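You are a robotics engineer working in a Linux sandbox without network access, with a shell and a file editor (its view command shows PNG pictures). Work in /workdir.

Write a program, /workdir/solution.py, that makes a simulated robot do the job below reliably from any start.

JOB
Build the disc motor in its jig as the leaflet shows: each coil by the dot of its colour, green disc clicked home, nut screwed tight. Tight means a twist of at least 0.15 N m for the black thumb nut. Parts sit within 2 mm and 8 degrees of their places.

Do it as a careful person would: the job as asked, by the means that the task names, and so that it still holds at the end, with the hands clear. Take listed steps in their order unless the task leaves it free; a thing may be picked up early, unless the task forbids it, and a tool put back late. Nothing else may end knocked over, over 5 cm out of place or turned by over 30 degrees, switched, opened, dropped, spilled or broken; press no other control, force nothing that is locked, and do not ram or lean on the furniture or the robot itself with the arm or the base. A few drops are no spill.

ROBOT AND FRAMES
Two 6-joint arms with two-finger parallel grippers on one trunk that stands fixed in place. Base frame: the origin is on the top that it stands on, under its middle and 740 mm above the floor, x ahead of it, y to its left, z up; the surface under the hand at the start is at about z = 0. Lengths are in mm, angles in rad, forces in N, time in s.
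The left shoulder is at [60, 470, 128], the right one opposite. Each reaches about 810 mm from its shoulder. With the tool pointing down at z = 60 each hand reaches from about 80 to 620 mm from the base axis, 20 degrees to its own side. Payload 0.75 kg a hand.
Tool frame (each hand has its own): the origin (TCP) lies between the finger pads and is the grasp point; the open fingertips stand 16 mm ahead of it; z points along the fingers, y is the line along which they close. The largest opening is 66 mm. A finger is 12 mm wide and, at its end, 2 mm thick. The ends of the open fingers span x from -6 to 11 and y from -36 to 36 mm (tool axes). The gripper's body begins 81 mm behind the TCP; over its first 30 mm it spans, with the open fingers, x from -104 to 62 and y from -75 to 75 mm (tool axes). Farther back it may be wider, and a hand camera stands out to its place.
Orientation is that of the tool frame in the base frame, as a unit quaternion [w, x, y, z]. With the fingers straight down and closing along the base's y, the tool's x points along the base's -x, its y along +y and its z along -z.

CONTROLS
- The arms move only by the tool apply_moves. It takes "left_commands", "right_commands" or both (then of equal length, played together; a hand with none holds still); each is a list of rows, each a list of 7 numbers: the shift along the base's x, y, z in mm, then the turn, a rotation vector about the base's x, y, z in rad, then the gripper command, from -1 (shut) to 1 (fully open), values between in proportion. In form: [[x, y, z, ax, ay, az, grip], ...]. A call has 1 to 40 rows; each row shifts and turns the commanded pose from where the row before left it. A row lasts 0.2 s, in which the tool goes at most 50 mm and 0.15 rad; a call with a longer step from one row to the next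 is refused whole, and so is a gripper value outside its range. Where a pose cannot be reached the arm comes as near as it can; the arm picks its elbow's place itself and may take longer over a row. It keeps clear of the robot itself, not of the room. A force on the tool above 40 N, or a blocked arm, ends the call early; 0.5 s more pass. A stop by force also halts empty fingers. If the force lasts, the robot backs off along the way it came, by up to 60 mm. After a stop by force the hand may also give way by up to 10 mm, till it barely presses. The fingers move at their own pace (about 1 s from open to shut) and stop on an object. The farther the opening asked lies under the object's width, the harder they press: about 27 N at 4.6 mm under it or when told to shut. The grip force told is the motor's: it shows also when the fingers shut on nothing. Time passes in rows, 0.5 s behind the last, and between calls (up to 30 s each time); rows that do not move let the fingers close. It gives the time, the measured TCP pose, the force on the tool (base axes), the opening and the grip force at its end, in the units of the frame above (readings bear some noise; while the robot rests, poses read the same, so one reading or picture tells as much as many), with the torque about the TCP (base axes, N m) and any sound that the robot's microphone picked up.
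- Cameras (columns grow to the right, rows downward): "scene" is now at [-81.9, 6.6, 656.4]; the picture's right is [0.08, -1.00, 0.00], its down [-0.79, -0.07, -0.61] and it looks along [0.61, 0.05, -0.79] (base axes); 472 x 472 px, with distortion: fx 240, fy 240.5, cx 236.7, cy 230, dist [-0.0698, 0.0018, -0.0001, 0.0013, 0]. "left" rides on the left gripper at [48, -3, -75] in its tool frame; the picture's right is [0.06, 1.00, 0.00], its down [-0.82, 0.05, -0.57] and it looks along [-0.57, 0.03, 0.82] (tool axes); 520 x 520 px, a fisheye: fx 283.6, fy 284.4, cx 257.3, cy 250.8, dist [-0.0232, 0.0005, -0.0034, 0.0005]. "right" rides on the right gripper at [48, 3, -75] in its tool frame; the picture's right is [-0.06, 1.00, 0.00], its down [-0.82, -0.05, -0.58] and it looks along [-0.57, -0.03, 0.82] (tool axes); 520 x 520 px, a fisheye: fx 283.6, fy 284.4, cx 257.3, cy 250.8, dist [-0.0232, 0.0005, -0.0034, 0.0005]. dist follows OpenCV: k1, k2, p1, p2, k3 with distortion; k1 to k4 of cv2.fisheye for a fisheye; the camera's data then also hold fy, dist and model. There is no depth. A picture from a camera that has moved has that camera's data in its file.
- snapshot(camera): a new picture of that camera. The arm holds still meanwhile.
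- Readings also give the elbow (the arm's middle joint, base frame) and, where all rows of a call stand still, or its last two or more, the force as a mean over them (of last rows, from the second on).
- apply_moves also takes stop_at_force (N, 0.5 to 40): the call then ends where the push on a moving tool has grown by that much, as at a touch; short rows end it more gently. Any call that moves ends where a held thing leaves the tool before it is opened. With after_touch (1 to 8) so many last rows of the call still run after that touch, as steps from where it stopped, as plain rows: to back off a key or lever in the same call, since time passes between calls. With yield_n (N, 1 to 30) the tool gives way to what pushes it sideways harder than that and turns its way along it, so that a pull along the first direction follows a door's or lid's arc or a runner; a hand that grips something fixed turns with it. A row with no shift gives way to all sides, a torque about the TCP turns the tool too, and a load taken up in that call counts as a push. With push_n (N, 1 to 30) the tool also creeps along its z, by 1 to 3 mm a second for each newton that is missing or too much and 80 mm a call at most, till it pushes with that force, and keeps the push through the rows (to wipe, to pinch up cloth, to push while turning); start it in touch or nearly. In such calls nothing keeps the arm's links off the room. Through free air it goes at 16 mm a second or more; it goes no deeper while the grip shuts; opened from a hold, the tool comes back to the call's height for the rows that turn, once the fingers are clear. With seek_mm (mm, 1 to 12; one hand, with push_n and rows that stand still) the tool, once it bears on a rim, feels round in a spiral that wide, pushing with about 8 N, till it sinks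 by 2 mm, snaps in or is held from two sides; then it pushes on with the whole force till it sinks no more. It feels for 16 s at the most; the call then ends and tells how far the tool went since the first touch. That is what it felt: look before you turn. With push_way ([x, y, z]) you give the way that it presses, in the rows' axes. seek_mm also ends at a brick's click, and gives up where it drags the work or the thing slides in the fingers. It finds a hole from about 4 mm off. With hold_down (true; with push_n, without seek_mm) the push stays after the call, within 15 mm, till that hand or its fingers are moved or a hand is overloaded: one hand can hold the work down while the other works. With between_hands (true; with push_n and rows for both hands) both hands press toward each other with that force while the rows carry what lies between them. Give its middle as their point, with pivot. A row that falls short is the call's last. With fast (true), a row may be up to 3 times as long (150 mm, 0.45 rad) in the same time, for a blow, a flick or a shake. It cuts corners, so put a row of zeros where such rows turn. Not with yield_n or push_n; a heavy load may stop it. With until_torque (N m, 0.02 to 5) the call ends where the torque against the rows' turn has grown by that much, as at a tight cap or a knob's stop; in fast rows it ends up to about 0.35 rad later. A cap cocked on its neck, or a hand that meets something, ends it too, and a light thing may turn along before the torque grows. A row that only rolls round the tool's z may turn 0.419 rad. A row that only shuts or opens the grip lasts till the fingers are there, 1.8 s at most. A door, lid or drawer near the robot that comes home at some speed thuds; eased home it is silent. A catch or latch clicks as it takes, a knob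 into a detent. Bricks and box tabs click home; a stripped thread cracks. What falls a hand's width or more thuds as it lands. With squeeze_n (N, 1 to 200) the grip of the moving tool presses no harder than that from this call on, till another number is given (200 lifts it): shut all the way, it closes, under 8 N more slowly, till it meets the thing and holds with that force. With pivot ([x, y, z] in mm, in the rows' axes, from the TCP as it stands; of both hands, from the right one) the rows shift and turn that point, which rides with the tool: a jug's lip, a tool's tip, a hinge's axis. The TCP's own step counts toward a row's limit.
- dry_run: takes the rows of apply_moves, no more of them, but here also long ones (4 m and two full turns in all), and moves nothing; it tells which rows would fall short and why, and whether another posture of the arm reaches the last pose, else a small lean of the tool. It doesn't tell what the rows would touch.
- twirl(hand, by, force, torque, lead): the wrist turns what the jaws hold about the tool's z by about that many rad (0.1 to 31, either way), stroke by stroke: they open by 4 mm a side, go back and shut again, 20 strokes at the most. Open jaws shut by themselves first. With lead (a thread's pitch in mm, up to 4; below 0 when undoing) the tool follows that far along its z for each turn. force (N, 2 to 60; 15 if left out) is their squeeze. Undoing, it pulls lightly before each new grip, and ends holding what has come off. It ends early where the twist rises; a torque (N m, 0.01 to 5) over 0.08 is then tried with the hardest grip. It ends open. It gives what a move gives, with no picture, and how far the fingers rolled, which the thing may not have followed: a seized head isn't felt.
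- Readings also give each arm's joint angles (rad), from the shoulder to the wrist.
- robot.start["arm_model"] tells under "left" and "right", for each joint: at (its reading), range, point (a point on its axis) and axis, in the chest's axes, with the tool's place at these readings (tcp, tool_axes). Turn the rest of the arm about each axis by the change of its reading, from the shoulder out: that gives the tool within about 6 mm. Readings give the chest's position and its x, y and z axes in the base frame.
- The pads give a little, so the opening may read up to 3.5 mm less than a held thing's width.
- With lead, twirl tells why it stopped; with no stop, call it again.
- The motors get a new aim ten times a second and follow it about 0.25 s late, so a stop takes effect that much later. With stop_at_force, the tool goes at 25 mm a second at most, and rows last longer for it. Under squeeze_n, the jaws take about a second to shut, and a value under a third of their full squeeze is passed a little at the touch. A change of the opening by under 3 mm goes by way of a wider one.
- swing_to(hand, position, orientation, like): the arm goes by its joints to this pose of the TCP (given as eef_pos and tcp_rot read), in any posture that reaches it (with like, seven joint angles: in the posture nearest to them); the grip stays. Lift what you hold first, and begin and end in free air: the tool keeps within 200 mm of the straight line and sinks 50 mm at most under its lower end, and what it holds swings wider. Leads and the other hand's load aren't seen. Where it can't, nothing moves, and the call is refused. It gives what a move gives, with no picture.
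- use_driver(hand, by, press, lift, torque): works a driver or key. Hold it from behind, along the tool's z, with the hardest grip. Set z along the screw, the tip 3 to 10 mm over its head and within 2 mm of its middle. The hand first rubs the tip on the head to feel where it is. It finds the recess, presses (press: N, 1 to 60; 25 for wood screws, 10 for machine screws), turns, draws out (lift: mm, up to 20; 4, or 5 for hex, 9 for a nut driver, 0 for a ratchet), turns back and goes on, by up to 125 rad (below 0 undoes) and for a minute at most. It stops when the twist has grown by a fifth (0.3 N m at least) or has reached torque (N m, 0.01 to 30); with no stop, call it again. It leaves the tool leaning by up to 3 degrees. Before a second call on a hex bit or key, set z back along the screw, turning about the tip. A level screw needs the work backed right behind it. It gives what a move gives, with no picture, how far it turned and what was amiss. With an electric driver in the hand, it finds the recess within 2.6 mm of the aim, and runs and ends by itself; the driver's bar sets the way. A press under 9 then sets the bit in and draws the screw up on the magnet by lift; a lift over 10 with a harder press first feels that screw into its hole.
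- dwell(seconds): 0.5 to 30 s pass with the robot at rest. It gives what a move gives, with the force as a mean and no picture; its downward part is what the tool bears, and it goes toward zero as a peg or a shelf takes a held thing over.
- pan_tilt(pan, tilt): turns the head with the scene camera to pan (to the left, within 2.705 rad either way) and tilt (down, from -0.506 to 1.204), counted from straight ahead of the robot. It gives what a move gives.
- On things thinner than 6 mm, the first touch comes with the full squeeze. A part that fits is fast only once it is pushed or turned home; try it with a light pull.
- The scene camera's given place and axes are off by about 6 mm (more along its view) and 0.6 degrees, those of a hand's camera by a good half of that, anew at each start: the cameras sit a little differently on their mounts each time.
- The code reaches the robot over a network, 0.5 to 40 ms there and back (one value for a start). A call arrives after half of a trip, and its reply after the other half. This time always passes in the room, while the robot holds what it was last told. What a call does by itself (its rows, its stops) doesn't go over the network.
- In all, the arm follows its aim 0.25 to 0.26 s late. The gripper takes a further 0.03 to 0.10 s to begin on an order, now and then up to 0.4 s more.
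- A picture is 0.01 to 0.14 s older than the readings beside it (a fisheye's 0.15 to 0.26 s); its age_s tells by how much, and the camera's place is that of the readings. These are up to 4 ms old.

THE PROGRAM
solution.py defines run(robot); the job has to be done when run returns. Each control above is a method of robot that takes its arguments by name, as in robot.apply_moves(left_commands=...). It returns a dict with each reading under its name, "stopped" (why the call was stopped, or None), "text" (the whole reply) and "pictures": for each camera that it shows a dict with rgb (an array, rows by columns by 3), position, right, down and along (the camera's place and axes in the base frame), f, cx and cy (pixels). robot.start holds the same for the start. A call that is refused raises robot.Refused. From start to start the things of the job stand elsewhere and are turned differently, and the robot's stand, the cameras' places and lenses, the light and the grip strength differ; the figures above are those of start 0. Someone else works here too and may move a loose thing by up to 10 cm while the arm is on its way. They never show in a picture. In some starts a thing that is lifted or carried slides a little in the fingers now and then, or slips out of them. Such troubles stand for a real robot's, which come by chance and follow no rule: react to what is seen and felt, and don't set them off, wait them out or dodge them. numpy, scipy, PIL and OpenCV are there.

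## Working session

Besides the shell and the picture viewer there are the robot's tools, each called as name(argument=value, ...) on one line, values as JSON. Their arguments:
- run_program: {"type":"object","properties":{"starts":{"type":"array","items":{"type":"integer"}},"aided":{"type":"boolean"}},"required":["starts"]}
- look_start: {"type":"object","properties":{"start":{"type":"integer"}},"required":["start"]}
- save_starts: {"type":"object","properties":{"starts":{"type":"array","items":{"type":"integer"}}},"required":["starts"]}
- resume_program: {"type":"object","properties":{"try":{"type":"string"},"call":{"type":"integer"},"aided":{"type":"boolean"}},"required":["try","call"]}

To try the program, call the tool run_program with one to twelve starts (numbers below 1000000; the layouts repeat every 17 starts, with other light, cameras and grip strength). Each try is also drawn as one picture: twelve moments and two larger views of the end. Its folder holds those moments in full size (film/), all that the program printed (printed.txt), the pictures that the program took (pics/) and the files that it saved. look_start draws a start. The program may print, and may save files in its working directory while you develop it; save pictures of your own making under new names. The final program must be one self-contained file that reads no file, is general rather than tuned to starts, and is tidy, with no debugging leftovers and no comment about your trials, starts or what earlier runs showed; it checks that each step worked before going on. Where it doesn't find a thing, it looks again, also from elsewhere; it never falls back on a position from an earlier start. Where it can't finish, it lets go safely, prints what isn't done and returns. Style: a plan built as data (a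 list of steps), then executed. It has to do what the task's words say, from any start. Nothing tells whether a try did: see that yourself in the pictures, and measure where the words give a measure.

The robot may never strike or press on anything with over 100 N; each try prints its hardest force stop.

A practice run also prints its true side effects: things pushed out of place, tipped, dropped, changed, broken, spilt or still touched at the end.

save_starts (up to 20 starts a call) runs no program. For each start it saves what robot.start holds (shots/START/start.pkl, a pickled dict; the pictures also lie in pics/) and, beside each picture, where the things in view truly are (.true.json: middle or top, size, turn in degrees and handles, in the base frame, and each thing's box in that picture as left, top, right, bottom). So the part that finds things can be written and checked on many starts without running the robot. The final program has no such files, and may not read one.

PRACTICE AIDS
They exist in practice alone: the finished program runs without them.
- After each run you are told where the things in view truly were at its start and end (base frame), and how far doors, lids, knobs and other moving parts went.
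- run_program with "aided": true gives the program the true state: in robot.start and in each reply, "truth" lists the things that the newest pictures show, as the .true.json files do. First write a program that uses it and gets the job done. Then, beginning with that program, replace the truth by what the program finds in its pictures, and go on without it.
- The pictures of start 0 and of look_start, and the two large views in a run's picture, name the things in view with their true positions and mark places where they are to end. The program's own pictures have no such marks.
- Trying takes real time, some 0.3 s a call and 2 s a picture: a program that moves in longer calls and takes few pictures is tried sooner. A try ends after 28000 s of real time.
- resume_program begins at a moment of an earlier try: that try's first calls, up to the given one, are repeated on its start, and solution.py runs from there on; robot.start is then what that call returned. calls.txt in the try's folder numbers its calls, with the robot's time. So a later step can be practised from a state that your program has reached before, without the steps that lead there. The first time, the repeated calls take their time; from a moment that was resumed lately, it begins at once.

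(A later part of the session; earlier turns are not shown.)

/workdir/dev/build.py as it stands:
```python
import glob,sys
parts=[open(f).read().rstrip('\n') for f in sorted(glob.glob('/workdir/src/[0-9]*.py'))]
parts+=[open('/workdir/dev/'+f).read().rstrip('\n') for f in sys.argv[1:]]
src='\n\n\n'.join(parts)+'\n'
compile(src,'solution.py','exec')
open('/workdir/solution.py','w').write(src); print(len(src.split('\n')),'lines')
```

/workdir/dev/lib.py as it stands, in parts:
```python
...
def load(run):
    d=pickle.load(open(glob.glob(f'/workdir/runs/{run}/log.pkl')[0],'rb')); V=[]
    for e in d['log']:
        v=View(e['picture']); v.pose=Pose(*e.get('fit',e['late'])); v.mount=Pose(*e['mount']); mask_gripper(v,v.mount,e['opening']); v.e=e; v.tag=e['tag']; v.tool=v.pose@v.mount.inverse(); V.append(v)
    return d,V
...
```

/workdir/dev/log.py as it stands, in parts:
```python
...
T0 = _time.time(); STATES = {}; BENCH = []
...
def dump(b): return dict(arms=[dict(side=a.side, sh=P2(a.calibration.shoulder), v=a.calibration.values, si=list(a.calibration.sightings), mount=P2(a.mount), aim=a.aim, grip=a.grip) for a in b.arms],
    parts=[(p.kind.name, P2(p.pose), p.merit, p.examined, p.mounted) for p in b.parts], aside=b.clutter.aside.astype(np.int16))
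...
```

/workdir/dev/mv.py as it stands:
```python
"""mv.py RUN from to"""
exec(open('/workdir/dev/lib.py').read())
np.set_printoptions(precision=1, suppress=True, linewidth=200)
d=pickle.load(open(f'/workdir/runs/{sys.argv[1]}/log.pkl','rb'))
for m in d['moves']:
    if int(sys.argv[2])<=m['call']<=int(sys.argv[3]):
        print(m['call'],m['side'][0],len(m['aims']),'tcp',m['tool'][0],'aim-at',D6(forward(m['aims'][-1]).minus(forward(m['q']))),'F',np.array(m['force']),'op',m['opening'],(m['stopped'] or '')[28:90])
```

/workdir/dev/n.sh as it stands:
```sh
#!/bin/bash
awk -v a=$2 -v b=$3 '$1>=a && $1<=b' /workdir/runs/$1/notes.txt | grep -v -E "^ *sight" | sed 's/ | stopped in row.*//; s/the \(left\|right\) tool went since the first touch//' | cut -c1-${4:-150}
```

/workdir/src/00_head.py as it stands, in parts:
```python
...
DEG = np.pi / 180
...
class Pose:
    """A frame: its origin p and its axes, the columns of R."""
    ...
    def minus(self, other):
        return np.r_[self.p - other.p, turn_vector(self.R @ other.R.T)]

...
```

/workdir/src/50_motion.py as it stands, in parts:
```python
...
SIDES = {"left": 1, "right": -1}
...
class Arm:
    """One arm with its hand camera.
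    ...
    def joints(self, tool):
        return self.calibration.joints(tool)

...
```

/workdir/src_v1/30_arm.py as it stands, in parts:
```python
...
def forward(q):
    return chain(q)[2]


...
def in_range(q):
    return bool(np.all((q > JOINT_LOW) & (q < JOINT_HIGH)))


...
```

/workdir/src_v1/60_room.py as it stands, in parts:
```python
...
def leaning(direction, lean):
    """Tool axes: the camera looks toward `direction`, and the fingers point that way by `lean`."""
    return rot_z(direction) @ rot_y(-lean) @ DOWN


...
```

View /workdir/pics/m1.png

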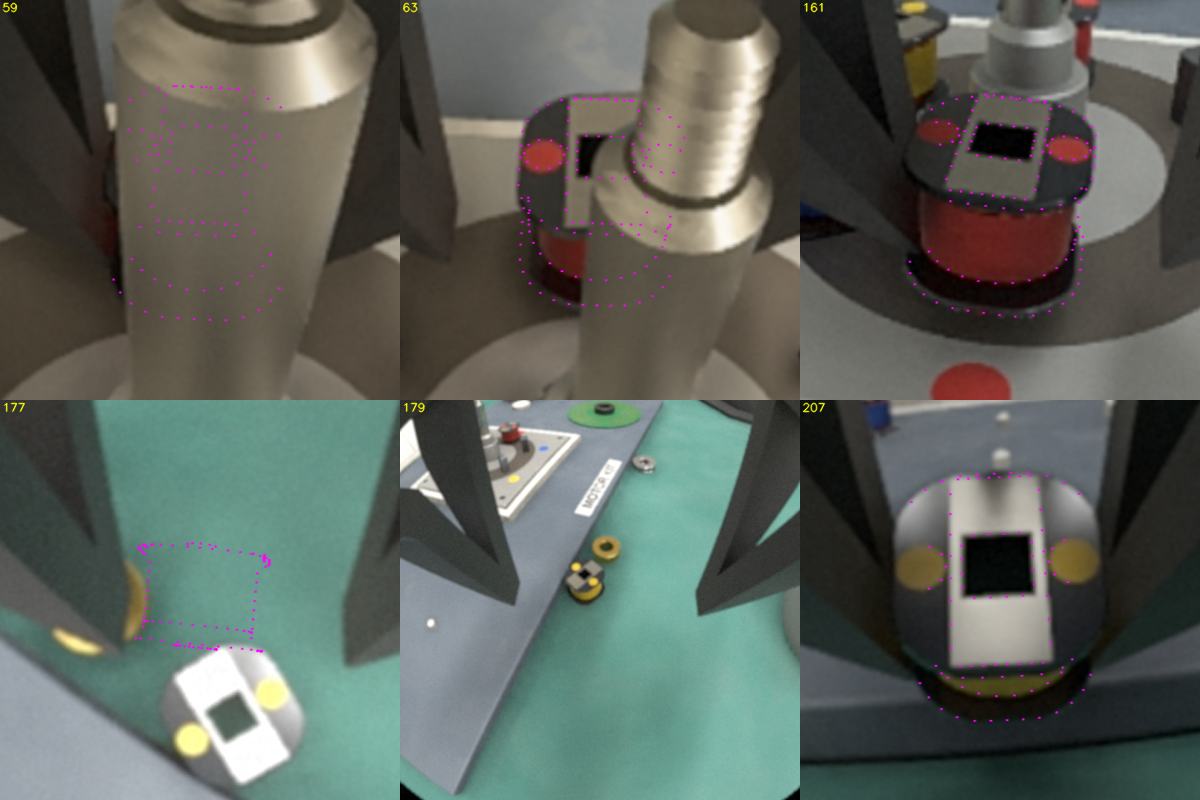

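```bash
cd /workdir && dev/n.sh 026_start2 146 172; python dev/mv.py 026_start2 152 174 | cut -c1-190; echo;  python dev/mv.py 026_start4 169 176 | cut -c1-190; python dev/mv.py 026_start4 232 236 | cut -c1-190;  python dev/mv.py 026_start4 267 267 | cut -c1-250; python - <<'E'
import pickle,numpy as np
np.set_printoptions(precision=2,suppress=True)
for run,cs in (('026_start4',(170,174,190,235,267)),('026_start2',(164,171))):
    d=pickle.load(open(f'/workdir/runs/{run}/log.pkl','rb'))
    for m in d['moves']:
        if m['call'] in cs: print(m['call'],m['q'],m['aims'][-1],m['stopped'])
E
```

```text
  147 check [-0.4 -0.5  0.5 -0.  -0.1 -0.1] 0.73
  147 STEP yellow coil 645
  149 seen yellow coil [-161.5  123.9   14.3] 87.94 0.51
  151 seen yellow coil [-163.1  122.6   13.4] 89.26 0.67
  151 == yellow coil left 6.3 slant 65.26 False [-163.1  122.6   13.4] [-110.   70.   15.]
  153 hover [ 2.8 -1.1 -3.   0.6 -2.5  0.6] 0.48
  157 at part [-0.6 -1.3  1.4  0.1 -0.3 -0.4]
  160 held [-3.1  1.4  1.8 -0.7 -9.2  3.4] 0.72 25.0
  162 held [ 0.   0.1  0.1 -0.   0.   0.7] 0.65 25.0
  172 down [ 36.7   6.1  21.   -1.2   6.  -28.1]
152 l 30 tcp [-169.4  124.4   56.2] aim-at [-0.9  1.3 -6.6  0.3 -0.8 -0.5] F [ 0.9  0.9 -0.3] op 39.8 
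154 l 2 tcp [-166.5  123.    46.7] aim-at [-2.2  1.4 -6.4  0.5 -0.2 -0.3] F [0.6 1.6 1. ] op 39.8 
155 l 6 tcp [-165.2  121.6   19.9] aim-at [-3.2  2.8 -8.4  0.8  0.  -0.6] F [ 0.4 -0.1  1.5] op 39.8 
156 l 3 tcp [-166.1  121.3   15.5] aim-at [ -2.6   3.5 -11.3   1.5   0.2  -0.4] F [-1.   3.7  6.9] op 39.6 
157 l 2 tcp [-166.   121.    15.5] aim-at [ -2.6   4.  -14.5   1.6   0.4  -0.3] F [-1.1  6.2 11.5] op 38.9 
158 l 2 tcp [-167.4  116.6   15.2] aim-at [ -1.4   8.3 -14.2   2.2   0.7   0.6] F [ 0.8 -1.2  7.8] op 25.0 
159 l 6 tcp [-168.3  115.2   39.5] aim-at [ 0.7 -0.8  4.8 -0.7 -0.1 -0.4] F [ 0.2  0.3 -2.4] op 25.0 
161 l 11 tcp [-176.5   95.6   41.2] aim-at [-38.3 -14.7  -8.9   2.6  -5.9  27.3] F [-0.1  5.8  1.2] op 25.0 
163 l 6 tcp [-176.6   95.5   41.2] aim-at [-43.3 -14.8 -22.8   2.6  -5.9  28.2] F [0.7 3.5 1.2] op 25.0 
164 l 5 tcp [-176.6   95.4   41.2] aim-at [-39.5  -8.5 -15.9   0.7  -8.2  21.9] F [0.6 3.4 0.2] op 25.0 
165 l 5 tcp [-176.6   95.3   41.2] aim-at [-38.1  -8.9 -15.1   0.6  -8.6  21.7] F [0.5 2.7 1.5] op 25.0 
166 l 5 tcp [-176.7   95.3   41.2] aim-at [-38.   -8.9 -15.1   0.6  -8.6  21.7] F [0.6 3.7 0.9] op 25.0 
167 l 5 tcp [-176.7   95.2   41.2] aim-at [-38.   -8.8 -15.1   0.6  -8.6  21.7] F [0.5 3.8 1. ] op 25.0 
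168 l 5 tcp [-176.7   95.2   41.2] aim-at [-38.   -8.9 -15.1   0.6  -8.6  21.7] F [0.3 3.  1.5] op 25.0 
169 l 5 tcp [-176.7   95.1   41.2] aim-at [-38.   -8.8 -15.1   0.6  -8.6  21.7] F [0.7 3.8 1.1] op 25.0 
170 l 5 tcp [-176.7   95.1   41.2] aim-at [-38.   -8.8 -15.1   0.6  -8.6  21.7] F [0.  2.7 1.5] op 25.0 
171 l 5 tcp [-176.5   94.9   41. ] aim-at [-38.2  -8.6 -14.8   0.6  -8.6  21.7] F [1.2 3.4 1.6] op 25.0 
172 l 9 tcp [-176.5   94.9   41. ] aim-at [ -4.7  -4.7 -28.8   1.7  -0.2  -1.1] F [0.4 2.3 1.9] op 25.0 
173 l 3 tcp [-177.4   98.9   59.7] aim-at [  1.   -3.8 -18.7   0.5  -0.2  -1. ] F [ 0.2 -2.7 -2.6] op 25.0 
174 l 2 tcp [-177.    99.    60.1] aim-at [  0.7  -3.9 -19.1   0.5  -0.2  -1.1] F [-0.7 -2.6 -1.7] op 33.8 

169 l 18 tcp [ -5.4 501.9 263.4] aim-at [-3.2  0.9 -4.9 -0.   0.4 -0.3] F [ 1.7 -1.1  0.8] op 65.8 
170 r 35 tcp [-159.6  118.7   65.1] aim-at [-2.9  0.  -3.7 -0.6  0.2  0.9] F [ 1.4 -4.5  1.3] op 39.8 
172 r 1 tcp [-159.8  120.7   64.3] aim-at [ -3.2  -6.4 -13.2  -1.4  -0.4   0.3] F [-0.2  2.2  3.5] op 39.8 
173 r 1 tcp [-159.8  120.6   64.2] aim-at [ -5.8  -6.5 -15.8  -1.2   0.4   0.1] F [0.9 3.1 4. ] op 39.8 
174 r 1 tcp [-159.9  120.5   64. ] aim-at [ -6.2  -6.6 -16.1  -1.2   0.7   0.1] F [2.3 3.2 4.3] op 39.8 
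175 r 1 tcp [-159.9  120.4   63.9] aim-at [ -6.7  -6.8 -16.4  -1.2   0.8  -0. ] F [1.  3.3 4.8] op 39.8 
176 r 1 tcp [-159.9  120.4   63.8] aim-at [ -6.8  -6.8 -16.3  -1.2   0.8  -0. ] F [1.1 3.7 4. ] op 39.8 
232 r 5 tcp [-149.5  121.    44. ] aim-at [ -7.1  -4.2 -14.3  -1.9  -0.4   0.6] F [0.3 0.9 3.1] op 22.8 
234 r 4 tcp [-148.3  120.9   41.1] aim-at [-10.8  -4.9 -26.4  -2.5  -0.2   1. ] F [0.8 0.  3.5] op 22.8 
235 r 2 tcp [-148.3  120.7   40.8] aim-at [-11.1  -4.6 -27.   -2.1   0.3   0.8] F [1.  0.6 3.3] op 22.8 
236 r 2 tcp [-148.2  120.6   40.5] aim-at [-11.4  -4.3 -27.   -2.    0.4   0.8] F [1.  0.9 2.7] op 22.8 
267 l 28 tcp [-136.3  115.9   50.2] aim-at [ 32.4 -40.2  -7.1 -50.5 -42.7  20.3] F [-0.2  3.7 -0.7] op 0.0 ): the held thing left the tool; the commanded pose is now the
170 [ 1.59  0.66  1.24 -0.58  1.35 -1.24] [ 1.59  0.66  1.25 -0.58  1.35 -1.25] None
174 [ 1.59  0.66  1.25 -0.59  1.34 -1.23] [ 1.6   0.67  1.29 -0.58  1.32 -1.21] None
190 [ 1.59  0.66  1.25 -0.59  1.34 -1.23] [ 1.6   0.71  1.27 -0.6   1.32 -1.22] None
235 [ 1.64  0.71  1.35 -0.86  1.29  2.06] [ 1.66  0.75  1.37 -0.85  1.27  2.08] None
267 [-1.53  0.64  1.35  0.49  1.57 -0.87] [-1.64  0.7   1.55  1.15  1.37 -2.23] stopped in row 14 (left hand): the held thing left the tool; the commanded pose is now the measured one
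164 [-1.5   0.5   1.57  0.52  1.16  1.32] [-1.61  0.69  1.34  0.53  1.46  0.9 ] None
171 [-1.5   0.5   1.57  0.52  1.15  1.32] [-1.61  0.69  1.34  0.54  1.46  0.9 ] None
```

```bash
cd /workdir && ls runs/026_start4/film; grep -E "^(174|190|235) " runs/026_start4/calls.txt; python - <<'E'
import pickle
d=pickle.load(open('/workdir/runs/026_start2/log.pkl','rb'))
print([m['text'] for m in d['moves'] if m['call']==163][0][-500:])
d=pickle.load(open('/workdir/runs/026_start4/log.pkl','rb'))
print([m['text'] for m in d['moves'] if m['call']==235][0][-400:])
E
```

```text
00_0s.png
01_28s.png
02_57s.png
03_90s.png
04_129s.png
05_170s.png
06_211s.png
07_269s.png
08_346s.png
09_412s.png
10_515s.png
11_622s.png
174 307.7 s apply_moves
190 320.4 s apply_moves
235 393.6 s apply_moves
 and 0.087 rad)
right_eef_pos: [297.4, -439.6, 263.5]
right_tcp_rot: [0.004, 0.001, 1.0, -0.006]
right_wrist_force: [-1.3, -0.3, 0.6]
right_moment: [-0.01, 0.03, 0.0]
right_opening: 31.9
right_grasp_force: 0.1
right_joint angles: [0.14, -0.393, 0.0, 1.845, -0.014, 1.684, 0.14]
right_elbow: [1.1, -478.0, 428.0]
left joints allow a turn about the tool's z of: [0.0, 0.0]
chest position: [0.1, 0.0, 128.0]
chest axes: [[1.0, 0.0, 0.0], [0.0, 1.0, 0.0], [0.0, 0.0, 1.0]]
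head pan, tilt: [-0.075, 1.033]
, -230.0, 317.0]
right hand out of reach, approached as far as the arm can: row 1 (row 1: the arm would meet the robot's body; short by 7.0 mm and 0.017 rad)
right joints allow a turn about the tool's z of: [0.698, -1.222]
the right forearm leant on something, up to 8 N
chest position: [0.1, 0.0, 128.1]
chest axes: [[1.0, 0.0, 0.0], [0.0, 1.0, 0.0], [0.0, 0.0, 1.0]]
head pan, tilt: [-0.267, 0.956]
```

View /workdir/runs/026_start4/film.png

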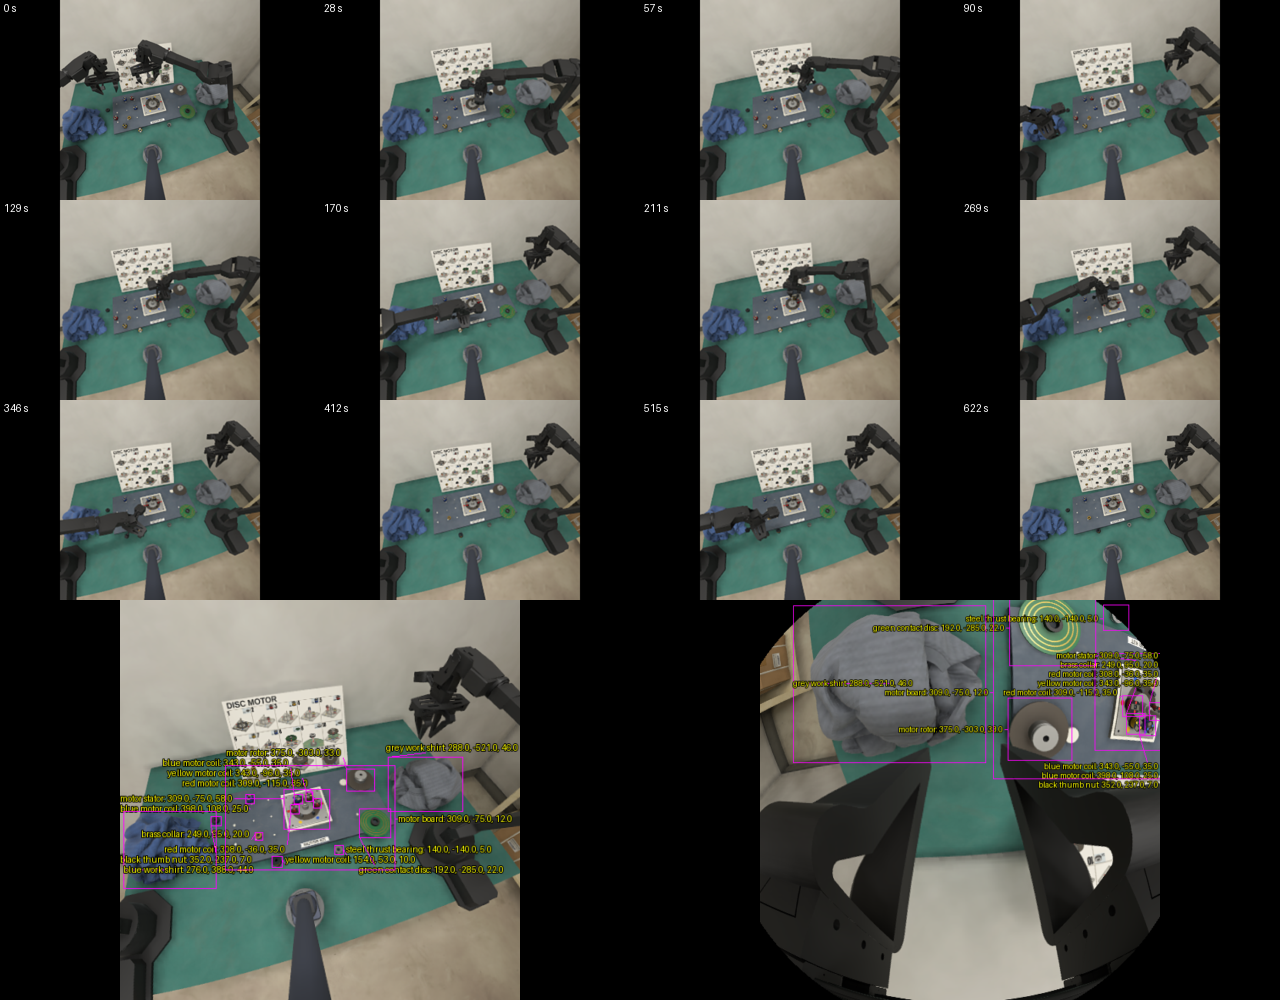

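```bash
cd /workdir && cat > dev/odd.py <<'E'
import pickle,glob,sys,re,collections
for f in sorted(sum([glob.glob(f'/workdir/runs/{p}/log.pkl') for p in sys.argv[1:]],[])):
    d=pickle.load(open(f,'rb')); C=collections.defaultdict(list)
    for m in d['moves']:
        for l in m['text'].split('\n'):
            if not l.startswith(('left_','right_','chest','head ','time','left joints','right joints','stops so far')) and 'first touch' not in l and 'it sank' not in l:
                C[re.sub(r'[-\d.,]+( [-\d.,]+)*','#',l)[:150]].append(m['call'])
    for k,v in C.items(): print(f.split('/')[-2],k,v[:6],len(v))
E
python dev/odd.py '02[456]*' | grep -v "heard: snap" | cut -c1-230
cat > dev/probe.py <<'E'
def run(robot):
    rng = np.random.default_rng(0); out = []
    for side in SIDES:
        arm = Arm(robot, side, Pose())
        while len(out) < (250 if side == 'left' else 500):
            tool = Pose((rng.uniform(90, 260), rng.uniform(-200, 200), rng.uniform(15, 120)), leaning(rng.uniform(0, 6.3), rng.uniform(-40, 55) * DEG))
            q = arm.joints(tool)
            if not in_range(q) or (tool.p - 200 * tool.axis)[0] > 200 or (tool.p - 200 * tool.axis)[0] < 20: continue
            via = [np.r_[-arm.sign * 0.5, q[1:]], np.r_[0.5 * (q[0] - arm.sign * 0.5), q[1:]], q]
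            P = [forward(x) for x in [arm.q, (arm.q + via[0]) / 2] + via]
            try: r = robot.dry_run(**{side + '_commands': [[*map(float, b.minus(a)), 1] for a, b in zip(P, P[1:])]})['text']
            except robot.Refused as e: r = 'REF ' + str(e)
            out.append((side, q, r))
            if _time.time() - T0 > (200 if side == 'left' else 400): break
    pickle.dump(out, open('probe.pkl', 'wb')); print(len(out), out[0][2][:300])
E
python dev/build.py log.py probe.py
```

```text
024_start20 heard: thud [426] 1
024_start20 stopped in row # (right hand): the held thing left the tool; the commanded pose is now the measured one [426] 1
025_start5 stopped in row # (right hand): the held thing left the tool; the commanded pose is now the measured one [284] 1
025_start9 stopped in row # (right hand): the force on the tool passed its limit at # N (the readings are from after the stop); the commanded pose is now the mea [339] 1
026_start11 left hand out of reach# approached as far as the arm can: row # (row #: the arm would meet the robot's body; short by # mm and # rad) [150] 1
026_start11 right hand out of reach# approached as far as the arm can: row # (row #: the arm would meet the robot's body; short by # mm and # rad) [507, 509, 510, 511, 512, 513] 12
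026_start11 heard: thud [520] 1
026_start11 right hand out of reach# approached as far as the arm can: row # (row #: the arm is stretched; short by # mm and # rad) [521] 1
026_start2 left hand out of reach# approached as far as the arm can: row # (row #: the arm would meet the robot's body; short by # mm and # rad) [161, 163, 164, 165, 166, 167] 11
026_start4 right hand out of reach# approached as far as the arm can: row # (row #: the arm would meet the robot's body; short by # mm and # rad) [172, 173, 174, 175, 176, 177] 27
026_start4 the right forearm leant on something# up to # N [221, 222, 223, 224, 225, 226] 20
026_start4 stopped in row # (left hand): the held thing left the tool; the commanded pose is now the measured one [267] 1
026_start6 left hand out of reach# approached as far as the arm can: row # (row #: the arm would meet the robot's body; short by # mm and # rad) [205, 207, 208, 209, 210, 211] 11
026_start6 heard: thud [218] 1
1829 lines
```

run_program(starts=[0], aided=true)

```text
start 0: the program ran to its end; ended at 17 s after 500 calls; force stops 0; side effects: none; picture: runs/027_start0/film.png
truly, at the start (base frame, mm): red motor coil middle [470.0, 120.0, 25.0], turned 106.0 degrees; yellow motor coil middle [316.0, 190.0, 25.0], turned -45.0 degrees; blue motor coil middle [359.0, 145.0, 25.0], turned -90.0 degrees; red motor coil middle [359.0, 205.0, 25.0], turned -90.0 degrees; yellow motor coil middle [261.0, 52.0, 25.0], turned -68.0 degrees; blue motor coil middle [403.0, 206.0, 25.0], turned -55.0 degrees; steel thrust bearing middle [248.0, 160.0, 20.0], turned -72.0 degrees; motor rotor middle [452.0, -204.0, 32.0], turned -172.0 degrees; brass collar middle [508.0, 195.0, 11.0], turned 18.0 degrees; green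 contact disc middle [251.0, -198.0, 22.0], turned -105.0 degrees; black thumb nut middle [452.0, 278.0, 22.0], turned -38.0 degrees; grey work shirt middle [338.0, -421.0, 46.0], its own corners (two of the hem, then the upper outer ends) [[433.0, -463.0, 2.0], [404.0, -445.0, 2.0], [435.0, -382.0, 31.0], [433.0, -394.0, 4.0]], the middle of its top edge [280.0, -399.0, 80.0], 12% lying open; blue work shirt middle [326.0, 488.0, 44.0], its own corners (two of the hem, then the upper outer ends) [[233.0, 480.0, 3.0], [336.0, 505.0, 2.0], [245.0, 364.0, 12.0], [258.0, 547.0, 1.0]], the middle of its top edge [434.0, 456.0, 5.0], 12% lying open; motor stator middle [359.0, 25.0, 58.0], turned -90.0 degrees; motor board middle [359.0, 25.0, 12.0], turned -90.0 degrees; motor leaflet middle [629.0, 25.0, 133.0], turned -90.0 degrees
truly, at the end (base frame, mm): red motor coil middle [470.0, 120.0, 25.0], turned 106.0 degrees; yellow motor coil middle [316.0, 190.0, 25.0], turned -45.0 degrees; blue motor coil middle [359.0, 145.0, 25.0], turned -90.0 degrees; red motor coil middle [359.0, 205.0, 25.0], turned -90.0 degrees; yellow motor coil middle [261.0, 52.0, 25.0], turned -68.0 degrees; blue motor coil middle [403.0, 206.0, 25.0], turned -55.0 degrees; steel thrust bearing middle [248.0, 160.0, 20.0], turned -72.0 degrees; motor rotor middle [452.0, -204.0, 32.0], turned -172.0 degrees; brass collar middle [508.0, 195.0, 11.0], turned 18.0 degrees; green contact disc middle [251.0, -198.0, 22.0], turned -105.0 degrees; black thumb nut middle [452.0, 278.0, 22.0], turned -38.0 degrees; grey work shirt middle [338.0, -421.0, 46.0], its own corners (two of the hem, then the upper outer ends) [[433.0, -463.0, 2.0], [404.0, -445.0, 2.0], [435.0, -382.0, 31.0], [433.0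, -394.0, 4.0]], the middle of its top edge [280.0, -399.0, 80.0], 12% lying open; blue work shirt middle [326.0, 488.0, 44.0], its own corners (two of the hem, then the upper outer ends) [[233.0, 480.0, 3.0], [336.0, 505.0, 2.0], [245.0, 364.0, 12.0], [258.0, 547.0, 1.0]], the middle of its top edge [434.0, 456.0, 5.0], 12% lying open; motor stator middle [359.0, 25.0, 58.0], turned -90.0 degrees; motor board middle [359.0, 25.0, 12.0], turned -90.0 degrees; motor leaflet middle [629.0, 25.0, 133.0], turned -90.0 degrees
500 every row is in reach
```

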